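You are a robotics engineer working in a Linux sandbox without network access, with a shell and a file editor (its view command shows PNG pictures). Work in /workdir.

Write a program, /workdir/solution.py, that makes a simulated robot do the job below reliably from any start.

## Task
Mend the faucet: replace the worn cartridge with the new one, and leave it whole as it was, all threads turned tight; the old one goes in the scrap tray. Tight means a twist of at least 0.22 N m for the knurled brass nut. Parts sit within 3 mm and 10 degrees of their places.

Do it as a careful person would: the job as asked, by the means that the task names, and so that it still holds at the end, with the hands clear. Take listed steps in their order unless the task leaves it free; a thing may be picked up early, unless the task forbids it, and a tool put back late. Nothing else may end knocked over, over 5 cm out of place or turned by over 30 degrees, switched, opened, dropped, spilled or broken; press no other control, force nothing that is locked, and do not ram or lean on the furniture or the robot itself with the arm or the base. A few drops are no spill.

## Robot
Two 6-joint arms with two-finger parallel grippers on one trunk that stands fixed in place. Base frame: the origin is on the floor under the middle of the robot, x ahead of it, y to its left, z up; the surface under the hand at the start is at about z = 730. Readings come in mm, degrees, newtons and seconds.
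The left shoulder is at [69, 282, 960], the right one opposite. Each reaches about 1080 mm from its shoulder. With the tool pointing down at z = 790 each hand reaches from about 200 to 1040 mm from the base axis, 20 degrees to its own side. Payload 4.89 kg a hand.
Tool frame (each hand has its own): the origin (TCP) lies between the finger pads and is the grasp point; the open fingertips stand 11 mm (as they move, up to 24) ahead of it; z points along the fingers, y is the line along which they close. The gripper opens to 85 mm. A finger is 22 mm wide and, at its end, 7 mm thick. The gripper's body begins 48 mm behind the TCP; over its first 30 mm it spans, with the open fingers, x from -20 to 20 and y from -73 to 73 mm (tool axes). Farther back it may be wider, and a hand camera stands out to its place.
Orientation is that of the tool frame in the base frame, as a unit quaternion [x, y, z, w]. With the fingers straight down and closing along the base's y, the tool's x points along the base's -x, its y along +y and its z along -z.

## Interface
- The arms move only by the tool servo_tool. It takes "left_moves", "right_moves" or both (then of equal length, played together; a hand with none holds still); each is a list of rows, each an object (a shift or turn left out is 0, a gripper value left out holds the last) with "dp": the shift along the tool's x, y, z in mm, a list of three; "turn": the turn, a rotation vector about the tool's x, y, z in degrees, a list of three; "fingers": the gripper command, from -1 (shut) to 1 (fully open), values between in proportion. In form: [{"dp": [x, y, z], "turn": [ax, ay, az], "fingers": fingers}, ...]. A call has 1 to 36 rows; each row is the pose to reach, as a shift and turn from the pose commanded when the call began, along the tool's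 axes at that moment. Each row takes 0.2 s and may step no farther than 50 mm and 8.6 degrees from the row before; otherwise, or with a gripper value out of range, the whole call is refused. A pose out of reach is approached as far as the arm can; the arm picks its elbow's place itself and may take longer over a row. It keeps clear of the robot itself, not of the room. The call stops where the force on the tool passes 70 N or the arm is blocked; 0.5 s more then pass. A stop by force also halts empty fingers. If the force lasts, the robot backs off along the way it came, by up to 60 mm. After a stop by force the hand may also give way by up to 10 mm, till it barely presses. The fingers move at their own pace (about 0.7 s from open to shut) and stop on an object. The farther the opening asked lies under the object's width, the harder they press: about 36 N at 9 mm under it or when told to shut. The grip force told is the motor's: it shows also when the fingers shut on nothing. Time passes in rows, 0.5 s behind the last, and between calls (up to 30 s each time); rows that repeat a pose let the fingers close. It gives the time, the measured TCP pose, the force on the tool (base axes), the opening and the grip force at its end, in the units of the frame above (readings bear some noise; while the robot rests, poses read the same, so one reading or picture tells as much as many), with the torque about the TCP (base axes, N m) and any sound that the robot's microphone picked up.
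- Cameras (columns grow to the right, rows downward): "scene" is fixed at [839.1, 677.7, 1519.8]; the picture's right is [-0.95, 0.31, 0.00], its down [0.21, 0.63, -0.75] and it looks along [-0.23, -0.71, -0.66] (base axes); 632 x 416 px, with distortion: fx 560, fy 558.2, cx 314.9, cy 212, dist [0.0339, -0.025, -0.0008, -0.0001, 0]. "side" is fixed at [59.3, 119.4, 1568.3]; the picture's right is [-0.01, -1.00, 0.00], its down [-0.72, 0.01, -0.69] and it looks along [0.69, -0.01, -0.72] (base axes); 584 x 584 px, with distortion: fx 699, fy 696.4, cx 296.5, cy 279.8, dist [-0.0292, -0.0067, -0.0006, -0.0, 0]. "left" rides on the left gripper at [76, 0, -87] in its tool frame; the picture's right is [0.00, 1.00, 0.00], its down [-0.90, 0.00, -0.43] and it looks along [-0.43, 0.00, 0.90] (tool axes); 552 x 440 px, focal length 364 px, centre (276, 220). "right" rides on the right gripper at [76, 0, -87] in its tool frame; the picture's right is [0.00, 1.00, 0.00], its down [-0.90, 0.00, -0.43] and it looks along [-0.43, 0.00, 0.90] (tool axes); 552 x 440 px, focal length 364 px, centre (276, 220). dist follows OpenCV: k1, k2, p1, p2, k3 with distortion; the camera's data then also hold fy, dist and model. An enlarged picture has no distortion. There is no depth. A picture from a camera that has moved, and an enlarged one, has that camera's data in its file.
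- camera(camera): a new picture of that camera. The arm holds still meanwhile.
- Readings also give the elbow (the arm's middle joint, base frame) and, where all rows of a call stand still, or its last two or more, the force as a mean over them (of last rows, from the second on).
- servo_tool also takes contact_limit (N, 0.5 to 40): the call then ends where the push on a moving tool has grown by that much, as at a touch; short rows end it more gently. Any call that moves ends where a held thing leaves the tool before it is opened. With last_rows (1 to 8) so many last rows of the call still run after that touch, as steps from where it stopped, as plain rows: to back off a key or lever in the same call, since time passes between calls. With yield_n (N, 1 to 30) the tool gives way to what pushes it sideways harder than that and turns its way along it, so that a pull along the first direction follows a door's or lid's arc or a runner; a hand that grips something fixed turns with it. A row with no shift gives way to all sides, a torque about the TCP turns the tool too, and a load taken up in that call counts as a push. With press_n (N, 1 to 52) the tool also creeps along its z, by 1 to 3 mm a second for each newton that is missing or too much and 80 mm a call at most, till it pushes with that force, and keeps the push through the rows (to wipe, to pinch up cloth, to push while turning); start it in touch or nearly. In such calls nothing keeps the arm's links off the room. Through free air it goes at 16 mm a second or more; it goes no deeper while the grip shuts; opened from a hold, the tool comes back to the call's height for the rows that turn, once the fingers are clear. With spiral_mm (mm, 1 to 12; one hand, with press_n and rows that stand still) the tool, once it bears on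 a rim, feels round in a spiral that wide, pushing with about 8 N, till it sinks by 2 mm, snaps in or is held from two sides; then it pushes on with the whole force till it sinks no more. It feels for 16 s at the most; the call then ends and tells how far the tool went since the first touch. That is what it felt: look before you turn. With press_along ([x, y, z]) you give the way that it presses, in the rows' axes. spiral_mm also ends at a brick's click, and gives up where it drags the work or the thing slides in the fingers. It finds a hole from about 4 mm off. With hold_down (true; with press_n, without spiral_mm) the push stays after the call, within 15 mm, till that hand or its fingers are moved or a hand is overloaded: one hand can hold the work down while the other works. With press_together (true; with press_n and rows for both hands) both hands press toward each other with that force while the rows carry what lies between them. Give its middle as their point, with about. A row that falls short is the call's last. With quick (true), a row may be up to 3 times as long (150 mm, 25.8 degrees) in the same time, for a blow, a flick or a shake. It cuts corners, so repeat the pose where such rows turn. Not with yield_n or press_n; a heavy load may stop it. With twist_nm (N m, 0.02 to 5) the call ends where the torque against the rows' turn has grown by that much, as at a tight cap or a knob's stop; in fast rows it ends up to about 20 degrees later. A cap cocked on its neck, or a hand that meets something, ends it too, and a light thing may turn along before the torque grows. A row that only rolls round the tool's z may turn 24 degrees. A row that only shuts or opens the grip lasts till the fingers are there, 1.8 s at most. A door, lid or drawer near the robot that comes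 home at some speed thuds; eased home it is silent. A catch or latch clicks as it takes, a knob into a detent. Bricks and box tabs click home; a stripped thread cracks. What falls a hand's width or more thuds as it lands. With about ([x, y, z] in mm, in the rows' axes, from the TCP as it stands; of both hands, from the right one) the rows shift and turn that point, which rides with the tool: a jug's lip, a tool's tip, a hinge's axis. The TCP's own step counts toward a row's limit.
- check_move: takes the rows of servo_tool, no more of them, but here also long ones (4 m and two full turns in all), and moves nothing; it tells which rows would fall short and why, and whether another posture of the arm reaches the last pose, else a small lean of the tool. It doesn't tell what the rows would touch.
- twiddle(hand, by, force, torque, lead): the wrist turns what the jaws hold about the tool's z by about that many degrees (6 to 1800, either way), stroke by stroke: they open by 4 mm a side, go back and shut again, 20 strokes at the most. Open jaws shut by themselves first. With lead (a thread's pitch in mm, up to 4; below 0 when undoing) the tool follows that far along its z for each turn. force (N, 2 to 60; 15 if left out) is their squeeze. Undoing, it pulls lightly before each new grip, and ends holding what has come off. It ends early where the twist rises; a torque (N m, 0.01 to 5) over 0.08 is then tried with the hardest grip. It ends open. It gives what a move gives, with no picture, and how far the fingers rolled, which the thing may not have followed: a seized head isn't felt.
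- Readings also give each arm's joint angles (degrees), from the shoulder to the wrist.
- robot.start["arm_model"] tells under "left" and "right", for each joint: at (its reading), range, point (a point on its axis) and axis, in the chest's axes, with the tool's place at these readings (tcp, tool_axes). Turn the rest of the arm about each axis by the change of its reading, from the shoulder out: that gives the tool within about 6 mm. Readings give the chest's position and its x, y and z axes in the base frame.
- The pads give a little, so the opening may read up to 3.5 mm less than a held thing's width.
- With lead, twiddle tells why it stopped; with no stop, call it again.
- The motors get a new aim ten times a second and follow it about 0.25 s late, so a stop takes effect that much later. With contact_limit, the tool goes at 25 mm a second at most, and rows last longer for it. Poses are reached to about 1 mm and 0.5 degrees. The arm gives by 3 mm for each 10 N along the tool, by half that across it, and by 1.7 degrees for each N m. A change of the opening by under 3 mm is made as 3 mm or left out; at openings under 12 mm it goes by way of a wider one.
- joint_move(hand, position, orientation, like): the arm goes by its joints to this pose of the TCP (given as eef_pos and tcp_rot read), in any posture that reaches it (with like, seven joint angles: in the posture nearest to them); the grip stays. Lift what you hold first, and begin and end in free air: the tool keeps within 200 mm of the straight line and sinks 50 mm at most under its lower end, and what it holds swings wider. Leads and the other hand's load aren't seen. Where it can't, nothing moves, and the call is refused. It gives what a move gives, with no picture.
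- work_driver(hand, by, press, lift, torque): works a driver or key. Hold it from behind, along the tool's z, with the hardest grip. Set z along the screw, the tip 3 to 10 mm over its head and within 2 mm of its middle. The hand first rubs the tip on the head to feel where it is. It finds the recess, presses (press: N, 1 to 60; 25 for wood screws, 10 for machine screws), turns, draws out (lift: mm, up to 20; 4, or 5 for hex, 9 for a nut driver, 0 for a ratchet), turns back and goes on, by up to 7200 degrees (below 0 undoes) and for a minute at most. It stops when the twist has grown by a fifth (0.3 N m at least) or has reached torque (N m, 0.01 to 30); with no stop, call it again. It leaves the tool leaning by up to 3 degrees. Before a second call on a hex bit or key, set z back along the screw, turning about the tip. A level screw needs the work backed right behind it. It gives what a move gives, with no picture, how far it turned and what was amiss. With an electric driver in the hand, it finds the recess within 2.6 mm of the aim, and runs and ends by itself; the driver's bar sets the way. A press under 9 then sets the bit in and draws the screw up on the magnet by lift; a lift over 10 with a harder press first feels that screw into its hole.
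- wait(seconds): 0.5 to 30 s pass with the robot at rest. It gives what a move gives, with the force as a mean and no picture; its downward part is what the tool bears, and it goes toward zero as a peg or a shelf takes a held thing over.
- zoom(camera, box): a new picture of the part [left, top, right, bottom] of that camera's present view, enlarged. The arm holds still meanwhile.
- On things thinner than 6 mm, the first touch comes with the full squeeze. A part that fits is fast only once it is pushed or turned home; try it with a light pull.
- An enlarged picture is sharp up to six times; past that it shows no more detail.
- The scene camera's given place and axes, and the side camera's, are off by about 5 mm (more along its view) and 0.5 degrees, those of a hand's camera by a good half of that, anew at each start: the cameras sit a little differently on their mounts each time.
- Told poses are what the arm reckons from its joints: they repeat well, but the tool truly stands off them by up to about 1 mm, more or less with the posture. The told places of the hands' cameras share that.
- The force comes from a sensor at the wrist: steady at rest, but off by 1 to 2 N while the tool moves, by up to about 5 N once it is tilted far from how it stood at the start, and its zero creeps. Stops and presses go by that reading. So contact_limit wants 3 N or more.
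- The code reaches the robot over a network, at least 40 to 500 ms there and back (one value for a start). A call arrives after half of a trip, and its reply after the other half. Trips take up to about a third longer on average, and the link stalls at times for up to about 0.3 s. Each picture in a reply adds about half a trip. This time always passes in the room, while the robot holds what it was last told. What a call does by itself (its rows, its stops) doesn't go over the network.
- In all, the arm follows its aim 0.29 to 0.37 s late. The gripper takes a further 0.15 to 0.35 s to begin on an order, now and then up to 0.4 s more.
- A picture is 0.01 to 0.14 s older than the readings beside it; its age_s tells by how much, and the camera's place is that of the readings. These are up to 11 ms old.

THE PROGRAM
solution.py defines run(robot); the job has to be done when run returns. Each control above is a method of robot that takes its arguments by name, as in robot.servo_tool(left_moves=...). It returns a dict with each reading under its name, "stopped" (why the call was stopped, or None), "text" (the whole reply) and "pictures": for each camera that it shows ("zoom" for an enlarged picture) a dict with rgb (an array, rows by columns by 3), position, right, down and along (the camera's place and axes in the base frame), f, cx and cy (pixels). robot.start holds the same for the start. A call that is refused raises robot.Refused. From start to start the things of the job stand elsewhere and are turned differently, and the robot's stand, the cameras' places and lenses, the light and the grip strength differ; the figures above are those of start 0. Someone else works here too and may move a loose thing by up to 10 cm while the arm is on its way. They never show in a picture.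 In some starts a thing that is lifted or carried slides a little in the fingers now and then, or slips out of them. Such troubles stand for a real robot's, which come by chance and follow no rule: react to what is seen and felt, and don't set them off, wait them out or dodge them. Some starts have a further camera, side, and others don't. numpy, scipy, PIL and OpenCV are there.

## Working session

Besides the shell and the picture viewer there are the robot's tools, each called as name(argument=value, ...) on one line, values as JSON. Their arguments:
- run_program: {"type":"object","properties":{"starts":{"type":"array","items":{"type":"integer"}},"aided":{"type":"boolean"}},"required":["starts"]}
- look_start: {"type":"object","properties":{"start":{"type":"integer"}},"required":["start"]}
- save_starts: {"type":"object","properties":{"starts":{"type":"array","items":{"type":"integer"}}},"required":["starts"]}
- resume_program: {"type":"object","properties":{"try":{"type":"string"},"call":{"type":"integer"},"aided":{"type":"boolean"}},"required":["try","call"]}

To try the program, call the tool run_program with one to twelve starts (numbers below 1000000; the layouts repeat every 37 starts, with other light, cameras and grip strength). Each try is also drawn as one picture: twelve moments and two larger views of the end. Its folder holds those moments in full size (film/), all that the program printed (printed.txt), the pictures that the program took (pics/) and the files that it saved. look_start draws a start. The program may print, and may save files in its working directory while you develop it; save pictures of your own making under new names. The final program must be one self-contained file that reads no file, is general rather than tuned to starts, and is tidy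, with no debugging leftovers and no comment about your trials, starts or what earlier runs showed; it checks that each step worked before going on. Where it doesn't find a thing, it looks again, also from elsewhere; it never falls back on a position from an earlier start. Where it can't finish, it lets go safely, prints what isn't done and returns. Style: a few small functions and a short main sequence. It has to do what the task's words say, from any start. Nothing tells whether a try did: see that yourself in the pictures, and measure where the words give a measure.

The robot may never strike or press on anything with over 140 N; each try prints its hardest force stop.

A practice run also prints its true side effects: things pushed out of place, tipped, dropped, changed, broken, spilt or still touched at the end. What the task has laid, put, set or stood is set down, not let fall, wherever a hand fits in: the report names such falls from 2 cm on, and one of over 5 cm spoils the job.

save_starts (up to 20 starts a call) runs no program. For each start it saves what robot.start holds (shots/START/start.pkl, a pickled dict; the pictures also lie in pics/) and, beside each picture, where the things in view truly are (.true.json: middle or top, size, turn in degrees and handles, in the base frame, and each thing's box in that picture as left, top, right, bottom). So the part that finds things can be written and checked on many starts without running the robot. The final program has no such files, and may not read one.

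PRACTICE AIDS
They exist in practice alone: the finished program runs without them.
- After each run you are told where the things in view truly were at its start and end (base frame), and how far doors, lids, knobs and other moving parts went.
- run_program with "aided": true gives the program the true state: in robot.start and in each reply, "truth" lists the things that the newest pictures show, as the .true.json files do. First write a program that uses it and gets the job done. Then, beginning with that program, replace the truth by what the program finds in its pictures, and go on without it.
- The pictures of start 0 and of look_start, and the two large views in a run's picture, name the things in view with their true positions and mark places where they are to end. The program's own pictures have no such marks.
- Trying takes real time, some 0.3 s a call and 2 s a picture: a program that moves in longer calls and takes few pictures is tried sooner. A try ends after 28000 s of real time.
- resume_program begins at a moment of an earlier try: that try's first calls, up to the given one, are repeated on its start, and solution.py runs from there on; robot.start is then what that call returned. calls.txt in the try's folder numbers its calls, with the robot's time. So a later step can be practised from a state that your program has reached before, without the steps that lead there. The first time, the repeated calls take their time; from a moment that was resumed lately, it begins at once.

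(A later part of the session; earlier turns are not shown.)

run_program(starts=[3,4,5,6,9,13,14,15,16,17,18,19], aided=true)

```text
start 3: the program ran to its end; ended at 451 s after 237 calls; force stops 0; side effects: none; picture: runs/016_start3/film.png
truly, at the start (base frame, mm): new cartridge middle [800.0, 106.0, 765.0], turned -148.0 degrees; knurled brass nut middle [615.0, 35.0, 831.0], turned -135.0 degrees; faucet handle middle [642.0, 8.0, 874.0], turned -135.0 degrees; scrap tray top [575.0, -126.0, 734.0], turned -104.0 degrees; blue breaker middle [739.0, 343.0, 764.0], turned -133.0 degrees; white breaker middle [779.0, 383.0, 764.0], turned -136.0 degrees; faucet leaflet middle [850.0, -191.0, 987.0], turned -135.0 degrees; blue breaker middle [817.0, 265.0, 764.0], turned -135.0 degrees; red breaker middle [820.0, 424.0, 764.0], turned -137.0 degrees; red breaker middle [857.0, 305.0, 764.0], turned -135.0 degrees; white breaker middle [898.0, 346.0, 764.0], turned -133.0 degrees; red breaker middle [894.0, 187.0, 764.0], turned -137.0 degrees; blue breaker middle [930.0, 223.0, 764.0], turned -134.0 degrees; wide green breaker middle [972.0, 265.0, 764.0], turned -136.0 degrees; long brass ground bar middle [926.0, 488.0, 742.0], turned -135.0 degrees; scrap tray middle [575.0, -126.0, 745.0], turned -104.0 degrees
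truly, at the end (base frame, mm): new cartridge middle [614.0, 37.0, 841.0], turned -135.0 degrees; knurled brass nut middle [615.0, 35.0, 831.0], turned 15.0 degrees; faucet handle middle [642.0, 9.0, 874.0], turned -135.0 degrees; worn cartridge middle [574.0, -125.0, 769.0], turned -128.0 degrees; scrap tray top [575.0, -126.0, 734.0], turned -104.0 degrees
A mishap: a move was stopped: stopped in row 11 (left hand): the held thing left the tool; the commanded pose is now the measured one.
The faucet is mended.

start 4: the program ran to its end; ended at 1573 s after 538 calls; force stops 0; side effects: none; picture: runs/016_start4/film.png
truly, at the start (base frame, mm): new cartridge middle [973.0, 12.0, 765.0], turned -85.0 degrees; knurled brass nut middle [810.0, 40.0, 831.0], turned -180.0 degrees; faucet handle middle [810.0, 2.0, 874.0], turned -180.0 degrees; scrap tray top [651.0, 43.0, 734.0], turned -161.0 degrees; faucet leaflet middle [810.0, -284.0, 987.0], turned -180.0 degrees; scrap tray middle [651.0, 43.0, 745.0], turned -161.0 degrees; battery charger middle [730.0, -530.0, 826.0], turned 90.0 degrees; spare battery catch middle [890.0, -480.0, 830.0], slid to -0.0 (shut 0.0, open 4.0)
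truly, at the end (base frame, mm): new cartridge middle [810.0, 41.0, 841.0], turned 180.0 degrees; knurled brass nut middle [810.0, 40.0, 831.0], turned 97.0 degrees; faucet handle middle [618.0, -49.0, 764.0], turned 98.0 degrees; worn cartridge middle [649.0, 43.0, 769.0], turned 178.0 degrees; scrap tray top [650.0, 44.0, 734.0], turned -161.0 degrees; scrap tray middle [650.0, 44.0, 745.0], turned -161.0 degrees; faucet leaflet middle [810.0, -284.0, 987.0], turned -180.0 degrees
truly, parts that move: spare battery catch slides from 0 (shut) to 4 (open) mm: -0 at the start, -0 to -0 on the way, -0 at the end
A mishap: a move was stopped: stopped in row 4 (left hand): the held thing left the tool; the commanded pose is now the measured one.
A mishap: the nut does not sit in its place.
A mishap: a move was stopped: stopped in row 3 (left hand): the held thing left the tool; the commanded pose is now the measured one.
A mishap: a move was stopped: stopped in row 1 (left hand): the held thing left the tool; the commanded pose is now the measured one.
A mishap: the handle cannot be gripped where it lies.
A mishap: the handle cannot be gripped where it lies.
A mishap: the handle is nowhere to be seen.
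A mishap: the handle cannot be gripped where it lies.
Stopped: the work on the handle failed again and again. Not done: press the handle on.

start 5: the program ran to its end; ended at 687 s after 324 calls; force stops 0; side effects: none; picture: runs/016_start5/film.png
truly, at the start (base frame, mm): new cartridge middle [903.0, -85.0, 765.0], turned -168.0 degrees; knurled brass nut middle [760.0, -10.0, 831.0], turned -180.0 degrees; faucet handle middle [760.0, -48.0, 874.0], turned -180.0 degrees; scrap tray top [897.0, 40.0, 734.0], turned -6.0 degrees; faucet leaflet middle [755.0, -334.0, 987.0], turned 179.0 degrees
truly, at the end (base frame, mm): new cartridge middle [760.0, -9.0, 841.0], turned 179.0 degrees; knurled brass nut middle [760.0, -10.0, 831.0], turned -12.0 degrees; faucet handle middle [763.0, -48.0, 874.0], turned -176.0 degrees; worn cartridge middle [900.0, 41.0, 769.0], turned 61.0 degrees; scrap tray top [897.0, 40.0, 734.0], turned -6.0 degrees; faucet leaflet middle [755.0, -334.0, 987.0], turned 179.0 degrees; scrap tray middle [897.0, 40.0, 745.0], turned -6.0 degrees
A mishap: a move was stopped: stopped in row 10 (right hand): the held thing left the tool; the commanded pose is now the measured one.
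A mishap: a move was stopped: stopped in row 11 (right hand): the held thing left the tool; the commanded pose is now the measured one.
A mishap: a move was stopped: stopped in row 7 (right hand): the held thing left the tool; the commanded pose is now the measured one.
The faucet is mended.
Stopped: a move was stopped: out of reach. Not done: nothing.

start 6: the program ran to its end; ended at 695 s after 331 calls; force stops 0; side effects: none; picture: runs/016_start6/film.png
truly, at the start (base frame, mm): new cartridge middle [422.0, 659.0, 765.0], turned -92.0 degrees; knurled brass nut middle [510.0, 510.0, 831.0], turned -90.0 degrees; faucet handle middle [548.0, 510.0, 874.0], turned -90.0 degrees; scrap tray top [579.0, 358.0, 734.0], turned -90.0 degrees; scrap tray middle [579.0, 358.0, 745.0], turned -90.0 degrees; faucet leaflet middle [834.0, 510.0, 987.0], turned -90.0 degrees; blue breaker middle [490.0, 815.0, 764.0], turned -90.0 degrees; blue breaker middle [380.0, 815.0, 764.0], turned -88.0 degrees; red breaker middle [600.0, 815.0, 764.0], turned -92.0 degrees
truly, at the end (base frame, mm): new cartridge middle [508.0, 510.0, 841.0], turned -90.0 degrees; knurled brass nut middle [510.0, 510.0, 831.0], turned 104.0 degrees; faucet handle middle [548.0, 510.0, 874.0], turned -90.0 degrees; worn cartridge middle [577.0, 359.0, 769.0], turned -102.0 degrees; scrap tray top [579.0, 358.0, 734.0], turned -90.0 degrees
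A mishap: a move was stopped: stopped in row 5 (left hand): the held thing left the tool; the commanded pose is now the measured one.
A mishap: a move was stopped: stopped in row 12 (left hand): the held thing left the tool; the commanded pose is now the measured one.
A mishap: a move was stopped: stopped in row 4 (left hand): the held thing left the tool; the commanded pose is now the measured one.
The faucet is mended.

start 9: the program ran to its end; ended at 704 s after 311 calls; force stops 0; side effects: none; picture: runs/016_start9/film.png
truly, at the start (base frame, mm): new cartridge middle [907.0, 117.0, 765.0], turned -132.0 degrees; knurled brass nut middle [757.0, -35.0, 831.0], turned -135.0 degrees; faucet handle middle [783.0, -62.0, 874.0], turned -135.0 degrees; scrap tray top [689.0, -210.0, 734.0], turned -135.0 degrees; scrap tray middle [689.0, -210.0, 745.0], turned -135.0 degrees; blue breaker middle [880.0, 272.0, 764.0], turned -133.0 degrees
truly, at the end (base frame, mm): new cartridge middle [755.0, -35.0, 841.0], turned -135.0 degrees; knurled brass nut middle [757.0, -35.0, 831.0], turned 21.0 degrees; faucet handle middle [1024.0, -20.0, 748.0], turned 4.0 degrees; worn cartridge middle [688.0, -212.0, 769.0], turned -31.0 degrees; scrap tray top [689.0, -210.0, 734.0], turned -135.0 degrees; red breaker middle [1036.0, 117.0, 764.0], turned -137.0 degrees; blue breaker middle [958.0, 194.0, 764.0], turned -135.0 degrees; blue breaker middle [1071.0, 152.0, 764.0], turned -134.0 degrees; red breaker middle [998.0, 235.0, 764.0], turned -135.0 degrees; faucet leaflet middle [1007.0, -244.0, 987.0], turned -135.0 degrees; wide green breaker middle [1114.0, 194.0, 764.0], turned -136.0 degrees; blue breaker middle [880.0,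 272.0, 764.0], turned -133.0 degrees; white breaker middle [1039.0, 276.0, 764.0], turned -133.0 degrees; white breaker middle [921.0, 313.0, 764.0], turned -136.0 degrees; red breaker middle [962.0, 354.0, 764.0], turned -137.0 degrees; scrap tray middle [689.0, -210.0, 745.0], turned -135.0 degrees
A mishap: a move was stopped: stopped in row 4 (left hand): the held thing left the tool; the commanded pose is now the measured one.
A mishap: a move was stopped: stopped in row 5 (left hand): the held thing left the tool; the commanded pose is now the measured one.
A mishap: the handle cannot be gripped where it lies.
A mishap: the handle cannot be gripped where it lies.
A mishap: the handle cannot be gripped where it lies.
A mishap: the handle cannot be gripped where it lies.
A mishap: the handle cannot be gripped where it lies.
Stopped: the work on the handle failed again and again. Not done: press the handle on.

start 13: the program ran to its end; ended at 598 s after 260 calls; force stops 0; side effects: none; picture: runs/016_start13/film.png
truly, at the start (base frame, mm): new cartridge middle [821.0, 79.0, 765.0], turned -145.0 degrees; knurled brass nut middle [792.0, 0.0, 831.0], turned -135.0 degrees; faucet handle middle [819.0, -27.0, 874.0], turned -135.0 degrees; scrap tray top [747.0, -123.0, 734.0], turned -130.0 degrees; scrap tray middle [747.0, -123.0, 745.0], turned -130.0 degrees; blue breaker middle [916.0, 308.0, 764.0], turned -133.0 degrees
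truly, at the end (base frame, mm): new cartridge middle [790.0, 1.0, 841.0], turned -136.0 degrees; knurled brass nut middle [792.0, 0.0, 831.0], turned 28.0 degrees; faucet handle middle [819.0, -27.0, 874.0], turned -135.0 degrees; worn cartridge middle [747.0, -122.0, 769.0], turned -150.0 degrees; scrap tray top [747.0, -123.0, 734.0], turned -130.0 degrees; faucet leaflet middle [1021.0, -229.0, 987.0], turned -135.0 degrees; scrap tray middle [747.0, -123.0, 745.0], turned -130.0 degrees; blue breaker middle [993.0, 230.0, 764.0], turned -135.0 degrees
A mishap: a move was stopped: stopped in row 3 (right hand): the held thing left the tool; the commanded pose is now the measured one.
The faucet is mended.
Stopped: a move was stopped: out of reach. Not done: nothing.

start 14: the program ran to its end; ended at 447 s after 201 calls; force stops 1, the hardest at 70 N; side effects: none; picture: runs/016_start14/film.png
truly, at the start (base frame, mm): new cartridge middle [835.0, 60.0, 765.0], turned 42.0 degrees; knurled brass nut middle [660.0, 90.0, 831.0], turned -180.0 degrees; faucet handle middle [660.0, 52.0, 874.0], turned -180.0 degrees; scrap tray top [527.0, 6.0, 734.0], turned 168.0 degrees; faucet leaflet middle [660.0, -234.0, 987.0], turned -180.0 degrees; scrap tray middle [527.0, 6.0, 745.0], turned 168.0 degrees; battery charger middle [580.0, -480.0, 826.0], turned 90.0 degrees
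truly, at the end (base frame, mm): new cartridge middle [660.0, 92.0, 841.0], turned 179.0 degrees; knurled brass nut middle [660.0, 90.0, 831.0], turned -30.0 degrees; faucet handle middle [660.0, 52.0, 874.0], turned 180.0 degrees; worn cartridge middle [525.0, 9.0, 769.0], turned -180.0 degrees; scrap tray top [527.0, 6.0, 734.0], turned 168.0 degrees; faucet leaflet middle [660.0, -234.0, 987.0], turned -180.0 degrees; battery charger middle [580.0, -480.0, 826.0], turned 90.0 degrees
The faucet is mended.

start 15: the program ran to its end; ended at 531 s after 266 calls; force stops 0; side effects: none; picture: runs/016_start15/film.png
truly, at the start (base frame, mm): new cartridge middle [855.0, 144.0, 765.0], turned 171.0 degrees; knurled brass nut middle [721.0, 71.0, 831.0], turned -135.0 degrees; faucet handle middle [748.0, 44.0, 874.0], turned -135.0 degrees; scrap tray top [574.0, -2.0, 734.0], turned -123.0 degrees; blue breaker middle [845.0, 378.0, 764.0], turned -133.0 degrees; white breaker middle [885.0, 419.0, 764.0], turned -136.0 degrees; faucet leaflet middle [950.0, -158.0, 987.0], turned -135.0 degrees; red breaker middle [926.0, 460.0, 764.0], turned -137.0 degrees; scrap tray middle [574.0, -2.0, 745.0], turned -123.0 degrees; blue breaker middle [923.0, 301.0, 764.0], turned -135.0 degrees; red breaker middle [963.0, 341.0, 764.0], turned -135.0 degrees
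truly, at the end (base frame, mm): new cartridge middle [720.0, 73.0, 841.0], turned -136.0 degrees; knurled brass nut middle [721.0, 71.0, 831.0], turned 48.0 degrees; faucet handle middle [748.0, 44.0, 874.0], turned -135.0 degrees; worn cartridge middle [573.0, -1.0, 769.0], turned -120.0 degrees; scrap tray top [574.0, -2.0, 734.0], turned -123.0 degrees
A mishap: a move was stopped: stopped in row 2 (left hand): the held thing left the tool; the commanded pose is now the measured one.
A mishap: the new cartridge is not where it was.
A mishap: a move was stopped: stopped in row 5 (left hand): the held thing left the tool; the commanded pose is now the measured one.
The faucet is mended.

start 16: the program ran to its end; ended at 574 s after 282 calls; force stops 0; side effects: none; picture: runs/016_start16/film.png
truly, at the start (base frame, mm): new cartridge middle [738.0, 39.0, 765.0], turned 31.0 degrees; knurled brass nut middle [686.0, -35.0, 831.0], turned -135.0 degrees; faucet handle middle [713.0, -62.0, 874.0], turned -135.0 degrees; scrap tray top [576.0, -131.0, 734.0], turned -170.0 degrees; scrap tray middle [576.0, -131.0, 745.0], turned -170.0 degrees; faucet leaflet middle [902.0, -274.0, 987.0], turned -135.0 degrees; blue breaker middle [810.0, 272.0, 764.0], turned -133.0 degrees
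truly, at the end (base frame, mm): new cartridge middle [685.0, -34.0, 841.0], turned -135.0 degrees; knurled brass nut middle [686.0, -35.0, 831.0], turned 31.0 degrees; faucet handle middle [713.0, -62.0, 874.0], turned -135.0 degrees; worn cartridge middle [575.0, -130.0, 769.0], turned -121.0 degrees; scrap tray top [576.0, -131.0, 734.0], turned -170.0 degrees
A mishap: a move was stopped: stopped in row 3 (right hand): the held thing left the tool; the commanded pose is now the measured one.
A mishap: a move was stopped: stopped in row 3 (right hand): the held thing left the tool; the commanded pose is now the measured one.
The faucet is mended.

start 17: the program ran to its end; ended at 436 s after 216 calls; force stops 0; side effects: none; picture: runs/016_start17/film.png
truly, at the start (base frame, mm): new cartridge middle [695.0, 14.0, 765.0], turned -145.0 degrees; knurled brass nut middle [544.0, 35.0, 831.0], turned -135.0 degrees; faucet handle middle [571.0, 8.0, 874.0], turned -135.0 degrees; scrap tray top [415.0, -31.0, 734.0], turned -160.0 degrees; faucet leaflet middle [773.0, -193.0, 987.0], turned -135.0 degrees; scrap tray middle [415.0, -31.0, 745.0], turned -160.0 degrees; blue breaker middle [668.0, 343.0, 764.0], turned -133.0 degrees; blue breaker middle [746.0, 265.0, 764.0], turned -135.0 degrees; white breaker middle [709.0, 383.0, 764.0], turned -136.0 degrees
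truly, at the end (base frame, mm): new cartridge middle [543.0, 37.0, 841.0], turned -135.0 degrees; knurled brass nut middle [544.0, 35.0, 831.0], turned 22.0 degrees; faucet handle middle [571.0, 9.0, 874.0], turned -135.0 degrees; worn cartridge middle [415.0, -28.0, 769.0], turned -151.0 degrees; scrap tray top [415.0, -31.0, 734.0], turned -160.0 degrees
truly, parts that move: spare battery catch slides from 0 (shut) to 4 (open) mm: -0 at the start, -0 to -0 on the way, -0 at the end
The faucet is mended.

start 18: the program ran to its end; ended at 554 s after 291 calls; force stops 0; side effects: none; picture: runs/016_start18/film.png
truly, at the start (base frame, mm): new cartridge middle [953.0, 16.0, 765.0], turned 83.0 degrees; knurled brass nut middle [792.0, 0.0, 831.0], turned -135.0 degrees; faucet handle middle [819.0, -27.0, 874.0], turned -135.0 degrees; scrap tray top [708.0, -150.0, 734.0], turned -146.0 degrees; blue breaker middle [916.0, 308.0, 764.0], turned -133.0 degrees; scrap tray middle [708.0, -150.0, 745.0], turned -146.0 degrees; faucet leaflet middle [1049.0, -202.0, 987.0], turned -136.0 degrees
truly, at the end (base frame, mm): new cartridge middle [790.0, 1.0, 841.0], turned -137.0 degrees; knurled brass nut middle [792.0, 0.0, 831.0], turned -10.0 degrees; faucet handle middle [819.0, -27.0, 874.0], turned -135.0 degrees; worn cartridge middle [707.0, -149.0, 769.0], turned -120.0 degrees; scrap tray top [708.0, -150.0, 734.0], turned -146.0 degrees; faucet leaflet middle [1049.0, -202.0, 987.0], turned -136.0 degrees; scrap tray middle [708.0, -150.0, 745.0], turned -146.0 degrees; blue breaker middle [993.0, 230.0, 764.0], turned -135.0 degrees
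A mishap: a move was stopped: stopped in row 3 (left hand): the held thing left the tool; the commanded pose is now the measured one.
The faucet is mended.
Stopped: a move was stopped: out of reach. Not done: nothing.

start 19: the program ran to its end; ended at 525 s after 259 calls; force stops 1, the hardest at 70 N; side effects: none; picture: runs/016_start19/film.png
truly, at the start (base frame, mm): new cartridge middle [926.0, -152.0, 765.0], turned 145.0 degrees; knurled brass nut middle [757.0, -106.0, 831.0], turned -135.0 degrees; faucet handle middle [783.0, -133.0, 874.0], turned -135.0 degrees; scrap tray top [678.0, -228.0, 734.0], turned -141.0 degrees; faucet leaflet middle [969.0, -351.0, 987.0], turned -136.0 degrees; scrap tray middle [678.0, -228.0, 745.0], turned -141.0 degrees
truly, at the end (base frame, mm): new cartridge middle [755.0, -106.0, 841.0], turned -135.0 degrees; knurled brass nut middle [757.0, -106.0, 831.0], turned 1.0 degrees; faucet handle middle [783.0, -133.0, 874.0], turned -135.0 degrees; worn cartridge middle [678.0, -227.0, 769.0], turned -150.0 degrees; scrap tray top [678.0, -228.0, 734.0], turned -141.0 degrees
A mishap: the nut cannot be gripped where it lies.
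The faucet is mended.
```

```bash
cd /workdir && cat dev/tr.py && for r in runs/016_start*; do echo "== $r"; grep -B3 "left the tool" $r/trace.txt | grep -v "!!" | grep -v '^--' | cut -c1-210 | grep -v PIC | grep -v '##' | awk '{print}' | grep -B1 "left the tool" | sed -e 's/stopped in row/row/' | cut -c1-200; done
```

```text
import sys,re
run=sys.argv[1]; lo=int(sys.argv[2]) if len(sys.argv)>2 else 0; hi=int(sys.argv[3]) if len(sys.argv)>3 else 10**6
mode=sys.argv[4] if len(sys.argv)>4 else 'k'
import glob
f=glob.glob(f'/workdir/runs/{run}/trace.txt')[0]; n=0
for l in open(f):
    l=l.rstrip(); m=re.match(r'(\d+) ',l)
    if m: n=int(m.group(1))
    if not lo<=n<=hi: continue
    l=re.sub(r'; the commanded pose[^\'"]*','',l); l=re.sub(r' \((left|right) hand\)','',l).replace('the force on the tool changed by as much as was asked','touch').replace('stopped in ','').replace('cartridge','c')
    l=re.sub(r'(<\w*){2}(<[\w<]*)',lambda m:m.group(0)[:len(m.group(0))-len(m.group(2))],l); l=re.sub(r' +',' ',l).replace(', ',',')
    if mode=='k':
        if ' PIC ' in l or ('## glance' in l and ' 0.00' in l): continue
        if re.match(r'\d+ (c=\d+ )?t=\d+ (go|open|shut<open)<',l) and not l.endswith(']') and not re.search(r'gf=[1-9]',l.split('open<')[-1] if 'open<' in l else ''): continue
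    elif mode=='n':
        if not ('##' in l or '!!' in l or 'heard' in l or 'row' in l) or ('## glance' in l): continue
    elif mode=='m' and ' PIC ' in l: continue
    print(l[:230])
== runs/016_start13
225 c=43 t=513 push_on r p=[791.2, -0.4, 908.3] F=[-5.5, -2.6, 49.3] Tz=-0.01 gap=14.8 gf=0.1 q7=66.4 ['heard: snap']
226 c=43 t=514 go<push_on r p=[791.3, -0.4, 937.8] F=[-0.2, -0.4, -0.2] Tz=0.0 gap=12.9 gf=0.1 q7=66.4 ['row 3 (right hand): the held thing left the tool; the commanded pose is now the measured one']
== runs/016_start14
== runs/016_start15
80 c=34 t=183 go<lift<unscrew l p=[722.2, 71.7, 880.3] F=[0.0, 0.5, -2.3] Tz=-0.01 gap=53.7 gf=38.1 q7=155.0 
81 c=34 t=185 go<lift<unscrew l p=[722.0, 71.6, 914.2] F=[-0.1, -0.2, -0.1] Tz=0.0 gap=42.9 gf=0.0 q7=155.0 ['row 2 (left hand): the held thing left the tool; the commanded pose is now the measured o
--
166 c=52 t=344 go<lift<take<fetch l p=[759.7, 215.9, 782.3] F=[0.5, -0.3, -2.0] Tz=0.0 gap=52.8 gf=37.7 q7=4.7 
167 c=52 t=346 go<lift<take<fetch l p=[759.3, 215.8, 914.0] F=[0.5, -0.1, -0.3] Tz=-0.01 gap=42.5 gf=0.5 q7=4.7 ['heard: thud', 'row 5 (left hand): the held thing left the tool; the commanded pose is
== runs/016_start16
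213 c=35 t=422 push_on r p=[686.2, -32.8, 907.9] F=[-7.6, -1.8, 50.0] Tz=-0.01 gap=12.0 gf=2.9 q7=64.9 ['heard: snap']
214 c=35 t=423 go<push_on r p=[685.2, -34.1, 942.4] F=[0.2, 0.0, 0.9] Tz=0.0 gap=14.0 gf=0.1 q7=64.8 ['row 3 (right hand): the held thing left the tool; the commanded pose is now the measured one']
--
246 c=55 t=494 push_on r p=[686.9, -32.2, 906.1] F=[-2.4, 2.3, 47.2] Tz=-0.02 gap=17.2 gf=10.8 q7=66.2 ['heard: snap']
247 c=55 t=495 go<push_on r p=[685.3, -33.9, 944.2] F=[-0.4, 0.3, 0.3] Tz=0.0 gap=22.4 gf=1.2 q7=66.2 ['row 3 (right hand): the held thing left the tool; the commanded pose is now the measured one']
== runs/016_start17
== runs/016_start18
251 c=37 t=473 push_on l p=[791.1, 0.7, 907.5] F=[-10.3, 3.2, 50.8] Tz=0.02 gap=12.4 gf=5.5 q7=-23.6 ['heard: snap']
252 c=37 t=474 go<push_on l p=[791.5, 1.3, 939.5] F=[0.0, -0.7, -0.1] Tz=-0.02 gap=13.6 gf=0.1 q7=-23.6 ['row 3 (left hand): the held thing left the tool; the commanded pose is now the measured one']
== runs/016_start19
== runs/016_start3
100 c=43 t=217 shut<take<fetch<scrap l p=[615.3, 36.1, 881.1] F=[0.0, -0.1, -0.2] Tz=0.03 gap=8.8 gf=44.9 q7=-22.0 
101 c=43 t=220 go<lift<take<fetch l p=[615.3, 36.2, 908.7] F=[0.0, 0.1, -1.2] Tz=-0.02 gap=0.0 gf=32.0 q7=-22.0 ['row 11 (left hand): the held thing left the tool; the commanded pose is now the measu
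== runs/016_start4
140 c=42 t=292 go<lift<take<fetch l p=[872.7, 151.7, 834.6] F=[-0.3, -0.2, -1.0] Tz=0.0 gap=8.8 gf=35.9 q7=8.9 
141 c=42 t=293 go<lift<take<fetch l p=[873.3, 151.8, 927.3] F=[-0.5, -0.1, -0.7] Tz=0.01 gap=0.0 gf=25.5 q7=8.9 ['heard: thud', 'row 4 (left hand): the held thing left the tool; the commanded pose is
--
356 c=62 t=721 push_on l p=[809.6, 38.7, 908.7] F=[-7.2, 4.7, 51.7] Tz=0.02 gap=19.5 gf=16.4 q7=-71.2 ['heard: snap']
357 c=62 t=722 go<push_on l p=[809.9, 38.9, 938.9] F=[-0.3, -0.5, -0.7] Tz=0.03 gap=12.5 gf=0.0 q7=-71.2 ['heard: pop', 'row 3 (left hand): the held thing left the tool; the commanded pose is now the
--
375 c=85 t=776 go<lift<take<fetch l p=[809.2, 37.6, 897.8] F=[-0.5, -0.5, -2.7] Tz=0.01 gap=47.6 gf=35.1 q7=-77.0 
376 c=85 t=778 go<lift<take<fetch l p=[809.3, 37.5, 913.3] F=[-0.4, -0.3, -0.5] Tz=0.0 gap=37.2 gf=0.1 q7=-77.1 ['row 1 (left hand): the held thing left the tool; the commanded pose is now the measur
== runs/016_start5
120 c=34 t=271 shut<take<fetch<scrap r p=[602.1, 84.7, 808.7] F=[-0.3, -0.6, -0.2] Tz=-0.02 gap=9.3 gf=49.6 q7=29.6 
121 c=34 t=274 go<lift<take<fetch r p=[602.1, 84.5, 836.0] F=[-0.4, -0.6, 0.1] Tz=-0.05 gap=0.0 gf=40.7 q7=29.6 ['row 10 (right hand): the held thing left the tool; the commanded pose is now the meas
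--
139 c=38 t=310 shut<take<fetch<scrap r p=[602.1, 80.5, 809.1] F=[-0.1, -0.2, 0.2] Tz=-0.01 gap=8.7 gf=49.5 q7=30.4 
140 c=38 t=313 go<lift<take<fetch r p=[602.6, 80.9, 838.0] F=[-0.4, -0.1, -0.2] Tz=-0.02 gap=0.0 gf=39.8 q7=30.4 ['row 11 (right hand): the held thing left the tool; the commanded pose is now the mea
--
208 c=51 t=454 go<lift<take<fetch r p=[595.2, 85.9, 926.5] F=[-0.6, -1.1, -0.6] Tz=-0.01 gap=8.7 gf=50.1 q7=32.3 
209 c=51 t=457 go<put_on_faucet<insert r p=[735.0, 4.3, 926.6] F=[-0.8, -0.1, -0.4] Tz=0.0 gap=0.0 gf=38.3 q7=22.5 ['heard: thud', 'row 7 (right hand): the held thing left the tool; the commanded pos
== runs/016_start6
82 c=30 t=192 go<lift<unscrew l p=[511.9, 509.6, 914.3] F=[0.1, -0.4, -2.0] Tz=0.01 gap=53.6 gf=54.1 q7=154.9 
83 c=30 t=194 go<set_down<park<unscrew l p=[385.5, 475.2, 913.9] F=[-0.3, -1.5, -0.5] Tz=0.03 gap=43.2 gf=0.0 q7=148.0 ['heard: thud', 'row 5 (left hand): the held thing left the tool; the commanded 
--
103 c=36 t=237 shut<take<fetch<scrap l p=[511.9, 509.6, 881.6] F=[-0.5, -0.3, 0.6] Tz=0.03 gap=9.4 gf=54.7 q7=-27.5 
104 c=36 t=241 go<lift<take<fetch l p=[511.4, 509.1, 911.1] F=[-0.4, -0.6, -0.4] Tz=0.02 gap=0.0 gf=44.0 q7=-27.5 ['row 12 (left hand): the held thing left the tool; the commanded pose is now the mea
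--
143 c=44 t=314 go<lift<take<fetch l p=[424.8, 658.9, 834.8] F=[0.8, -0.6, -1.8] Tz=-0.01 gap=8.6 gf=54.7 q7=-53.1 
144 c=44 t=316 go<lift<take<fetch l p=[424.9, 658.4, 926.7] F=[-0.2, -0.6, 0.1] Tz=0.02 gap=0.0 gf=44.3 q7=-53.1 ['row 4 (left hand): the held thing left the tool; the commanded pose is now the measu
== runs/016_start9
141 c=38 t=313 go<lift<take<fetch l p=[904.8, 118.1, 839.9] F=[-0.4, 0.1, 0.0] Tz=-0.03 gap=8.8 gf=40.9 q7=-31.1 
142 c=38 t=314 go<lift<take<fetch l p=[892.7, 128.9, 930.8] F=[0.0, -0.3, -0.1] Tz=0.0 gap=0.0 gf=32.7 q7=-31.6 ['row 4 (left hand): the held thing left the tool; the commanded pose is now the measur
--
257 c=51 t=548 go<lift<take<fetch l p=[820.7, 77.0, 912.3] F=[-0.2, 0.0, -1.4] Tz=0.0 gap=48.1 gf=38.7 q7=-15.0 
258 c=51 t=550 go<put_on_faucet<push_on l p=[767.3, -29.6, 946.0] F=[2.2, 5.3, 22.9] Tz=-0.06 gap=0.0 gf=31.1 q7=-20.5 ['row 5 (left hand): the held thing left the tool; the commanded pose is now the
```

```bash
cd /workdir && ls old/src_v1 && grep -n -A28 "^def push_on" old/src_v1/*.py | cut -d- -f3- | cut -c1-170; for r in runs/016_start*; do echo "== $r"; grep "push_on" $r/trace.txt | grep -E "^[0-9]+ c=[0-9]+ t=[0-9]+ (push_on|feel<push_on|go<push_on|feel<put_on)" | sed -e 's/; the commanded.*//' -e 's/the force on the tool changed by as much as was asked/touch/' | cut -d' ' -f1,4- | cut -c1-170 | head -4; done
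```

```text
a_geometry.py
b1_solid.py
b2_parts.py
b3_vision.py
c_hand.py
d_bench.py
e_moves.py
old/src_v1/e_moves.py:250:def push_on(bench, handle):
    hand = bench.hand
    lower_into_place(bench, handle, SEAT["handle"], 29)
    hand.send([{}] * 12, press_n=20)
    let_go(bench, handle)
    hand.go(shift(z=50) @ hand.aim)
    hand.open(0)
    hand.feel(25)
    hand.send([{}] * 15, press_n=45)
    hand.go(above(hand.aim))
    hand.open(85)


STROKE, PITCH = 310, 1.5


def run(robot):
    bench = Bench(robot)
    try:
        bench.faucet = spot_faucet(bench)
        choose_hand(bench)
        measure_faucet(bench)
        persist(bench, park, bench.handle)
        persist(bench, unscrew, bench.nut)
        persist(bench, scrap, bench.worn)
        persist(bench, insert, bench.new)
        persist(bench, screw_on, bench.nut)
        persist(bench, push_on, bench.handle)
        bench.look(bench.faucet[:3, 3])
== runs/016_start13
218 feel<put_on_faucet<push_on r p=[791.4, 0.7, 869.7] F=[-1.7, -1.1, 8.0] Tz=0.0 gap=47.9 gf=38.6 q7=66.5 
224 feel<push_on r p=[791.8, -0.1, 909.8] F=[-0.2, -0.3, 1.8] Tz=0.03 gap=14.0 gf=0.1 q7=66.4 ["stopped in row 5 (right hand): touch
225 push_on r p=[791.2, -0.4, 908.3] F=[-5.5, -2.6, 49.3] Tz=-0.01 gap=14.8 gf=0.1 q7=66.4 ['heard: snap']
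226 go<push_on r p=[791.3, -0.4, 937.8] F=[-0.2, -0.4, -0.2] Tz=0.0 gap=12.9 gf=0.1 q7=66.4 ['stopped in row 3 (right hand): the held thing left the tool
== runs/016_start14
190 feel<put_on_faucet<push_on l p=[660.1, 90.8, 868.9] F=[-1.2, 0.7, 8.0] Tz=-0.01 gap=48.0 gf=47.8 q7=-72.7 
195 feel<push_on l p=[660.6, 90.6, 909.6] F=[0.1, 0.6, 0.7] Tz=-0.01 gap=14.4 gf=0.0 q7=-72.7 ["stopped in row 5 (left hand): touch
196 push_on l p=[659.6, 90.2, 908.3] F=[0.1, 0.7, 2.1] Tz=-0.02 gap=13.6 gf=0.2 q7=-72.8 ['heard: snap', 'stops so far: 1, the hardest at 70 N', 'stopped in row 9 (left h
197 go<push_on l p=[660.6, 90.5, 967.0] F=[-0.2, 0.5, -0.2] Tz=-0.04 gap=13.6 gf=0.0 q7=-72.8 ['stops so far: 1, the hardest at 70 N']
== runs/016_start15
255 feel<put_on_faucet<push_on l p=[720.7, 70.8, 869.4] F=[-1.8, 0.9, 8.2] Tz=0.0 gap=48.0 gf=37.5 q7=-25.6 
260 feel<push_on l p=[721.8, 71.0, 909.9] F=[0.0, -0.3, 1.5] Tz=0.0 gap=13.6 gf=0.1 q7=-25.5 ["stopped in row 5 (left hand): touch
261 push_on l p=[721.9, 71.3, 908.5] F=[-9.7, 5.4, 50.0] Tz=-0.02 gap=14.3 gf=1.6 q7=-25.6 ['heard: snap']
262 go<push_on l p=[721.9, 71.2, 943.0] F=[0.5, 0.3, 0.1] Tz=-0.01 gap=13.6 gf=0.1 q7=-25.5 
== runs/016_start16
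206 feel<put_on_faucet<push_on r p=[685.2, -34.6, 869.4] F=[-1.1, -0.1, 9.0] Tz=0.01 gap=48.1 gf=42.5 q7=65.2 
212 feel<push_on r p=[685.1, -34.1, 909.5] F=[0.1, 0.9, 2.1] Tz=0.01 gap=13.5 gf=0.4 q7=64.7 ["stopped in row 5 (right hand): touch
213 push_on r p=[686.2, -32.8, 907.9] F=[-7.6, -1.8, 50.0] Tz=-0.01 gap=12.0 gf=2.9 q7=64.9 ['heard: snap']
214 go<push_on r p=[685.2, -34.1, 942.4] F=[0.2, 0.0, 0.9] Tz=0.0 gap=14.0 gf=0.1 q7=64.8 ['stopped in row 3 (right hand): the held thing left the tool
== runs/016_start17
205 feel<put_on_faucet<push_on l p=[544.8, 34.7, 869.5] F=[-0.4, 1.6, 1.2] Tz=0.03 gap=48.0 gf=38.8 q7=-18.4 ["stopped in row 13 (left hand): touch
210 feel<push_on l p=[545.0, 35.2, 909.8] F=[-0.3, 0.3, 0.7] Tz=0.02 gap=14.4 gf=0.2 q7=-18.5 ["stopped in row 5 (left hand): touch
211 push_on l p=[544.1, 35.4, 908.0] F=[-13.0, 6.8, 53.4] Tz=0.01 gap=2.7 gf=0.5 q7=-18.6 ['heard: snap']
212 go<push_on l p=[544.5, 35.9, 944.4] F=[-0.7, 0.2, -0.7] Tz=0.0 gap=14.4 gf=0.0 q7=-18.7 
== runs/016_start18
245 feel<put_on_faucet<push_on l p=[791.7, 0.6, 870.5] F=[-1.6, 0.8, 9.6] Tz=0.0 gap=48.0 gf=38.3 q7=-23.3 
250 feel<push_on l p=[791.9, 0.6, 909.6] F=[-0.5, 0.0, 1.5] Tz=0.0 gap=14.4 gf=0.0 q7=-23.5 ["stopped in row 5 (left hand): touch
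251 push_on l p=[791.1, 0.7, 907.5] F=[-10.3, 3.2, 50.8] Tz=0.02 gap=12.4 gf=5.5 q7=-23.6 ['heard: snap']
252 go<push_on l p=[791.5, 1.3, 939.5] F=[0.0, -0.7, -0.1] Tz=-0.02 gap=13.6 gf=0.1 q7=-23.6 ['stopped in row 3 (left hand): the held thing left the tool
== runs/016_start19
248 feel<put_on_faucet<push_on r p=[757.8, -106.5, 869.1] F=[-0.6, -0.1, 0.6] Tz=0.0 gap=48.0 gf=36.6 q7=59.8 ["stopped in row 13 (right hand): touch
253 feel<push_on r p=[757.5, -107.7, 909.7] F=[-0.2, -0.2, 1.3] Tz=0.0 gap=14.4 gf=0.0 q7=59.7 ["stopped in row 4 (right hand): touch
254 push_on r p=[756.9, -108.4, 908.6] F=[-1.7, -0.2, 3.2] Tz=0.0 gap=14.0 gf=0.0 q7=59.7 ['heard: snap', 'stops so far: 1, the hardest at 70 N', 'stopped in row 8 (right
255 go<push_on r p=[758.0, -108.9, 966.2] F=[0.2, -0.2, -0.6] Tz=0.0 gap=14.4 gf=0.1 q7=59.6 ['stops so far: 1, the hardest at 70 N']
== runs/016_start3
226 feel<put_on_faucet<push_on l p=[613.9, 36.3, 870.2] F=[-1.1, 0.9, 9.0] Tz=-0.01 gap=48.0 gf=44.2 q7=-21.2 
231 feel<push_on l p=[615.3, 35.7, 910.0] F=[0.2, 0.2, 1.8] Tz=0.02 gap=13.9 gf=0.2 q7=-21.3 ["stopped in row 5 (left hand): touch
232 push_on l p=[615.0, 36.1, 908.6] F=[-8.8, 4.9, 49.2] Tz=0.01 gap=14.8 gf=3.4 q7=-21.3 ['heard: snap']
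233 go<push_on l p=[614.6, 36.1, 944.5] F=[1.0, -0.4, -0.3] Tz=0.0 gap=13.9 gf=0.1 q7=-21.3 
== runs/016_start4
350 feel<put_on_faucet<push_on l p=[810.3, 39.0, 870.2] F=[-1.8, 1.0, 7.8] Tz=0.01 gap=48.1 gf=35.5 q7=-71.1 
355 feel<push_on l p=[810.1, 38.1, 910.4] F=[-0.1, -1.0, 1.3] Tz=0.02 gap=14.0 gf=0.0 q7=-71.1 ["stopped in row 5 (left hand): touch
356 push_on l p=[809.6, 38.7, 908.7] F=[-7.2, 4.7, 51.7] Tz=0.02 gap=19.5 gf=16.4 q7=-71.2 ['heard: snap']
357 go<push_on l p=[809.9, 38.9, 938.9] F=[-0.3, -0.5, -0.7] Tz=0.03 gap=12.5 gf=0.0 q7=-71.2 ['heard: pop', 'stopped in row 3 (left hand): the held thing left the tool
== runs/016_start5
314 feel<put_on_faucet<push_on r p=[760.4, -10.8, 869.6] F=[-0.6, -1.2, 10.5] Tz=-0.04 gap=47.7 gf=48.6 q7=112.0 
319 feel<push_on r p=[759.8, -11.6, 909.5] F=[-0.6, -0.1, 1.4] Tz=0.01 gap=13.9 gf=0.0 q7=112.2 ["stopped in row 5 (right hand): touch
320 push_on r p=[759.6, -11.4, 908.0] F=[-8.1, -3.4, 49.8] Tz=0.03 gap=14.9 gf=3.5 q7=112.2 ['heard: snap']
321 go<push_on r p=[759.8, -11.5, 940.3] F=[-0.8, -0.3, -0.1] Tz=-0.01 gap=13.9 gf=0.0 q7=112.2 
== runs/016_start6
319 feel<put_on_faucet<push_on l p=[511.3, 509.3, 869.6] F=[-0.1, 0.3, 0.1] Tz=0.04 gap=47.9 gf=54.3 q7=-27.5 ["stopped in row 12 (left hand): touch
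325 feel<push_on l p=[511.0, 509.4, 909.7] F=[0.9, -0.5, 0.8] Tz=0.02 gap=14.4 gf=0.0 q7=-27.8 ["stopped in row 5 (left hand): touch
326 push_on l p=[510.6, 509.8, 908.3] F=[-8.7, -3.8, 49.7] Tz=0.05 gap=14.8 gf=2.5 q7=-27.9 ['heard: snap']
327 go<push_on l p=[511.4, 509.8, 948.3] F=[0.3, -0.4, -0.5] Tz=0.03 gap=14.4 gf=0.0 q7=-27.9 
== runs/016_start9
```

```bash
cd /workdir && grep -H -B2 -A2 "70 N\|force on the tool passed\|passed" runs/016_start14/trace.txt runs/016_start19/trace.txt | cut -d: -f2- | cut -c1-260; python3 dev/tr.py 016_start9 250 275 m; python3 dev/tr.py 016_start19 150 215 n
```

```text
runs/016_start14/trace.txt-194 c=30 t=432 go<settle<push_on l p=[660.2, 90.5, 916.5] F=[0.0, 0.4, -0.3] Tz=-0.02 gap=14.4 gf=0.1 q7=-72.7 
 the force on the tool changed by as much as was asked; the commanded pose now lies on the row's line, as far along as th"]
196 c=30 t=436 push_on l p=[659.6, 90.2, 908.3] F=[0.1, 0.7, 2.1] Tz=-0.02 gap=13.6 gf=0.2 q7=-72.8 ['heard: snap', 'stops so far: 1, the hardest at 70 N', 'stopped in row 9 (left hand): the force on the tool passed its limit at 70 N (the readings are from aft
197 c=30 t=438 go<push_on l p=[660.6, 90.5, 967.0] F=[-0.2, 0.5, -0.2] Tz=-0.04 gap=13.6 gf=0.0 q7=-72.8 ['stops so far: 1, the hardest at 70 N']
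198 c=30 t=439 shut<open<push_on l p=[660.6, 90.5, 966.9] F=[-0.1, 0.5, -0.1] Tz=-0.03 gap=70.1 gf=0.1 q7=-72.8 ['stops so far: 1, the hardest at 70 N']
runs/016_start14/trace.txt-199 PIC 34 picture<confirm<check_seat<push_on  left new  [660, 92, 841] 179 t0 | knur [660, 90, 831] -30 t0 | fauc [660, 52, 874] 180 t0 | worn [525, 9, 769] -180 t0 | scra [527, 6, 745] 168 t0
runs/016_start14/trace.txt-   ## confirm handle 0.83 p=[660.7  90.6 847.1] yaw=89.8 tilt=0.0 TRUE [660.0, 52.0, 874.0] 90 t0
runs/016_start14/trace.txt-   ## seat handle 1.00 p=[660.7  90.6 847.1] yaw=89.8 tilt=0.0 d=[ 0.17 -0.06  0.7 ] r=[ 0.    0.   -0.08] TRUE [660.0, 52.0, 874.0] 90 t0
runs/016_start14/trace.txt-   !! The faucet is mended.
200 c=30 t=442 go<stand_by l p=[660.6, 90.4, 1179.3] F=[0.3, 0.5, -0.4] Tz=-0.04 gap=70.1 gf=0.0 q7=-72.8 ['stops so far: 1, the hardest at 70 N']
201 c=30 t=447 go<stand_by l p=[349.4, 400.4, 1198.7] F=[0.4, 0.2, -0.1] Tz=-0.02 gap=70.1 gf=0.1 q7=-23.7 ['stops so far: 1, the hardest at 70 N']
--
runs/016_start19/trace.txt-252 c=53 t=510 go<settle<push_on r p=[757.7, -107.6, 916.1] F=[-0.3, -0.6, -0.3] Tz=-0.01 gap=14.4 gf=0.2 q7=59.7 
 the force on the tool changed by as much as was asked; the commanded pose now lies on the row's line, as far along as t"]
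254 c=53 t=514 push_on r p=[756.9, -108.4, 908.6] F=[-1.7, -0.2, 3.2] Tz=0.0 gap=14.0 gf=0.0 q7=59.7 ['heard: snap', 'stops so far: 1, the hardest at 70 N', 'stopped in row 8 (right hand): the force on the tool passed its limit at 70 N (the readings are from a
255 c=53 t=515 go<push_on r p=[758.0, -108.9, 966.2] F=[0.2, -0.2, -0.6] Tz=0.0 gap=14.4 gf=0.1 q7=59.6 ['stops so far: 1, the hardest at 70 N']
256 c=53 t=517 shut<open<push_on r p=[758.0, -108.9, 966.2] F=[0.2, -0.3, -0.5] Tz=0.0 gap=70.8 gf=0.0 q7=59.7 ['stops so far: 1, the hardest at 70 N']
runs/016_start19/trace.txt-257 PIC 47 picture<confirm<check_seat<push_on  right new  [755, -106, 841] -135 t0 | knur [757, -106, 831] 1 t0 | fauc [783, -133, 874] -135 t0 | worn [678, -227, 769] -150 t0 | scra [678, -228, 745] -141 t0
runs/016_start19/trace.txt-   ## confirm handle 0.77 p=[ 756.9 -107.   847.2] yaw=134.8 tilt=0.0 TRUE [783.0, -133.0, 874.0] 135 t0
runs/016_start19/trace.txt-   ## seat handle 1.00 p=[ 756.9 -107.   847.2] yaw=134.8 tilt=0.0 d=[ 0.61 -0.05  0.8 ] r=[ 0.    0.   -0.33] TRUE [783.0, -133.0, 874.0] 135 t0
runs/016_start19/trace.txt-   !! The faucet is mended.
258 c=53 t=520 go<stand_by r p=[758.0, -108.8, 1178.9] F=[-0.3, -0.6, -0.8] Tz=-0.01 gap=70.8 gf=0.0 q7=59.7 ['stops so far: 1, the hardest at 70 N']
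259 c=53 t=524 go<stand_by r p=[350.4, -399.5, 1199.2] F=[-0.3, -0.7, 0.3] Tz=0.0 gap=70.8 gf=0.0 q7=-23.4 ['stops so far: 1, the hardest at 70 N']
250 c=51 t=532 shut<open<take l p=[820.3,77.8,968.3] F=[0.2,-0.1,0.6] Tz=0.0 gap=64.7 gf=0.0 q7=-15.2
251 c=51 t=534 go<take<fetch l p=[820.4,77.7,820.7] F=[0.1,0.2,0.8] Tz=0.01 gap=64.7 gf=0.0 q7=-15.2
 ## confirm handle 0.73 p=[820.4 77.1 729.5] yaw=150.0 tilt=0.2 TRUE [854.0,58.0,758.0] 150 t0
253 c=51 t=539 take<fetch<put_on_faucet l p=[820.6,77.5,754.8] F=[0.4,0.2,1.0] Tz=0.03 gap=64.7 gf=0.0 q7=-15.1
254 c=51 t=540 go<settle<take l p=[820.5,77.3,751.9] F=[-0.2,-0.1,0.4] Tz=0.02 gap=64.7 gf=0.0 q7=-15.1
255 c=51 t=542 shut<take<fetch l p=[820.6,77.5,752.0] F=[0.1,-0.1,0.5] Tz=0.01 gap=48.1 gf=40.8 q7=-15.0
256 c=51 t=546 go<lift<take l p=[820.7,76.9,781.6] F=[-0.3,0.0,-0.3] Tz=0.01 gap=48.1 gf=37.9 q7=-15.0
257 c=51 t=548 go<lift<take l p=[820.7,77.0,912.3] F=[-0.2,0.0,-1.4] Tz=0.0 gap=48.1 gf=38.7 q7=-15.0
258 c=51 t=550 go<put_on_faucet<push_on l p=[767.3,-29.6,946.0] F=[2.2,5.3,22.9] Tz=-0.06 gap=0.0 gf=31.1 q7=-20.5 ['row 5: the held thing left the tool']
 !! A mishap: a move was stopped: row 5: the held thing left the tool
259 c=51 t=552 shut<open<let_go l p=[767.6,-30.1,945.8] F=[0.3,0.1,0.9] Tz=0.02 gap=64.0 gf=0.1 q7=-20.6 ['heard: thud']
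260 c=51 t=553 go<let_go<free_hand l p=[764.9,-30.1,953.8] F=[0.2,0.2,0.2] Tz=0.0 gap=64.0 gf=0.0 q7=-20.7
261 c=51 t=554 go<look<find l p=[766.0,-30.1,961.6] F=[-0.5,0.4,0.2] Tz=-0.02 gap=64.0 gf=0.0 q7=-21.2
 ## sighted handle 0.44 p=[725.4 -34.3 873. ] yaw=119.4 tilt=90.0 TRUE [1024.0,-20.0,748.0] -86 t172
263 c=60 t=565 go<look<find l p=[745.7,-22.7,964.6] F=[0.8,0.1,0.3] Tz=-0.02 gap=64.0 gf=0.1 q7=-21.1
265 c=60 t=568 go<look<find l p=[745.8,-23.1,966.3] F=[-0.2,0.1,-0.2] Tz=-0.01 gap=64.0 gf=0.0 q7=38.8
 ## find handle 0.27 p=[716.7 -29.3 884.6] yaw=118.8 tilt=92.3 TRUE [1024.0,-20.0,748.0] -86 t172
 ## sighted handle 0.37 p=[1004.6 24.1 752.7] yaw=73.4 tilt=90.0 TRUE [1024.0,-20.0,748.0] -86 t172
267 c=107 t=601 go<look<find l p=[912.3,65.1,966.7] F=[-1.0,1.1,1.5] Tz=-0.01 gap=64.0 gf=0.1 q7=29.6
269 c=107 t=607 go<look<find l p=[912.0,65.3,966.9] F=[-0.8,0.9,1.4] Tz=0.01 gap=64.0 gf=0.0 q7=151.4
270 c=107 t=608 go<look<find l p=[911.9,65.2,967.3] F=[-0.7,0.7,1.3] Tz=-0.01 gap=64.0 gf=0.1 q7=153.8
 ## find handle 0.70 p=[1020.5 20.9 769.5] yaw=93.7 tilt=171.8 TRUE [1024.0,-20.0,748.0] -86 t172
 !! A mishap: the handle cannot be gripped where it lies.
272 c=110 t=613 shut<open<let_go l p=[911.8,65.2,967.3] F=[-0.7,1.0,1.3] Tz=-0.03 gap=64.0 gf=0.0 q7=153.8
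273 c=110 t=614 go<let_go<free_hand l p=[911.8,65.2,967.3] F=[-0.7,0.8,1.1] Tz=-0.01 gap=64.0 gf=0.1 q7=153.8
274 c=110 t=615 go<look<find l p=[946.5,49.0,968.3] F=[-0.9,0.7,1.1] Tz=0.03 gap=64.0 gf=0.1 q7=151.5
 ## sighted handle 0.67 p=[1020.3 20.8 771.8] yaw=94.1 tilt=172.0 TRUE [1024.0,-20.0,748.0] -86 t172
 ## measure new c 0.74 p=[ 756.7 -109.9 850.8] yaw=135.1 tilt=0.2 d=[ 1.74 -1.07 0.63] r=[-0.08 -0.31 -0.35] TRUE [755.0,-108.0,887.0] 134 t0
 ## lowered new c -0.81 p=[ 757.6 -107.2 805.2] yaw=135.1 tilt=0.3 TRUE [756.0,-105.0,841.0] 135 t1
 ## confirm new c 0.86 p=[ 756.7 -108.2 806.5] yaw=134.6 tilt=0.0 TRUE [755.0,-106.0,841.0] 135 t0
 ## seat new c 1.00 p=[ 756.7 -108.2 806.5] yaw=134.6 tilt=0.0 d=[-0.1 0.96 0.51] r=[ 0. 0. -0.53] TRUE [755.0,-106.0,841.0] 135 t0
 !! A mishap: the nut cannot be gripped where it lies.
 ## sighted nut 0.49 p=[613.6 -69.1 731.7] yaw=150.7 tilt=0.0 TRUE [613.0,-67.0,744.0] -75 t0
 ## find nut 0.66 p=[614.1 -68.4 728. ] yaw=90.7 tilt=0.5 TRUE [613.0,-67.0,744.0] -75 t0
 ## grip nut 0.00 p=[614.1 -68.6 754. ] yaw=-159.3 tilt=0.0 TRUE [613.0,-67.0,744.0] -75 t0
 ## confirm nut 0.70 p=[613.6 -68.9 730. ] yaw=101.3 tilt=0.0 TRUE [613.0,-67.0,744.0] -75 t0
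 ## measure nut 0.81 p=[ 760.3 -107.8 888.9] yaw=90.5 tilt=1.3 d=[-2.05 -1.41 1.8 ] r=[-0.2 -1.27 -0.45] TRUE [759.0,-107.0,905.0] -85 t0
 ## lowered nut -2.24 p=[ 757.9 -106.8 819.8] yaw=90.1 tilt=0.2 TRUE [757.0,-106.0,836.0] -85 t0
```

```bash
cd /workdir && ls runs/016_start9 runs/016_start9/film runs/016_start9/pics | head -90 | tr '\n' ' '; sed -n 256,262p runs/016_start9/calls.txt | cut -c1-900
```

```text
runs/016_start9: calls.txt film film.png log.pkl pics printed.txt solution.py trace.txt  runs/016_start9/film: 00_0s.png 01_41s.png 02_68s.png 03_96s.png 04_125s.png 05_160s.png 06_218s.png 07_272s.png 08_340s.png 09_430s.png 10_565s.png 11_704s.png  runs/016_start9/pics: 000_left.json 000_left.png 000_right.json 000_right.png 000_scene.json 000_scene.png 000_side.json 000_side.png 001_zoom.json 001_zoom.png 003_zoom.json 003_zoom.png 004_zoom.json 004_zoom.png 012_zoom.json 012_zoom.png 015_zoom.json 015_zoom.png 018_zoom.json 018_zoom.png 021_zoom.json 021_zoom.png 023_left.json 023_left.png 026_zoom.json 026_zoom.png 032_zoom.json 032_zoom.png 035_left.json 035_left.png 037_zoom.json 037_zoom.png 041_zoom.json 041_zoom.png 046_zoom.json 046_zoom.png 055_left.json 055_left.png 056_zoom.json 056_zoom.png 063_zoom.json 063_zoom.png 103_left.json 103_left.png 104_zoom.json 104_zoom.png 110_zoom.json 110_zoom.png 116_zoom.json 116_zoom.png 125_left.json 125_left.png 126_zoom.json 126_zoom.png 133_left.json 133_left.png 135_zoom.json 135_zoom.png 139_zoom.json 139_zoom.png 145_zoom.json 145_zoom.png 153_left.json 153_left.png 154_zoom.json 256 545.7 s servo_tool
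257 547.5 s servo_tool
258 550.0 s servo_tool
259 552.2 s servo_tool
260 553.3 s servo_tool
261 554.3 s servo_tool
262 554.5 s camera
```

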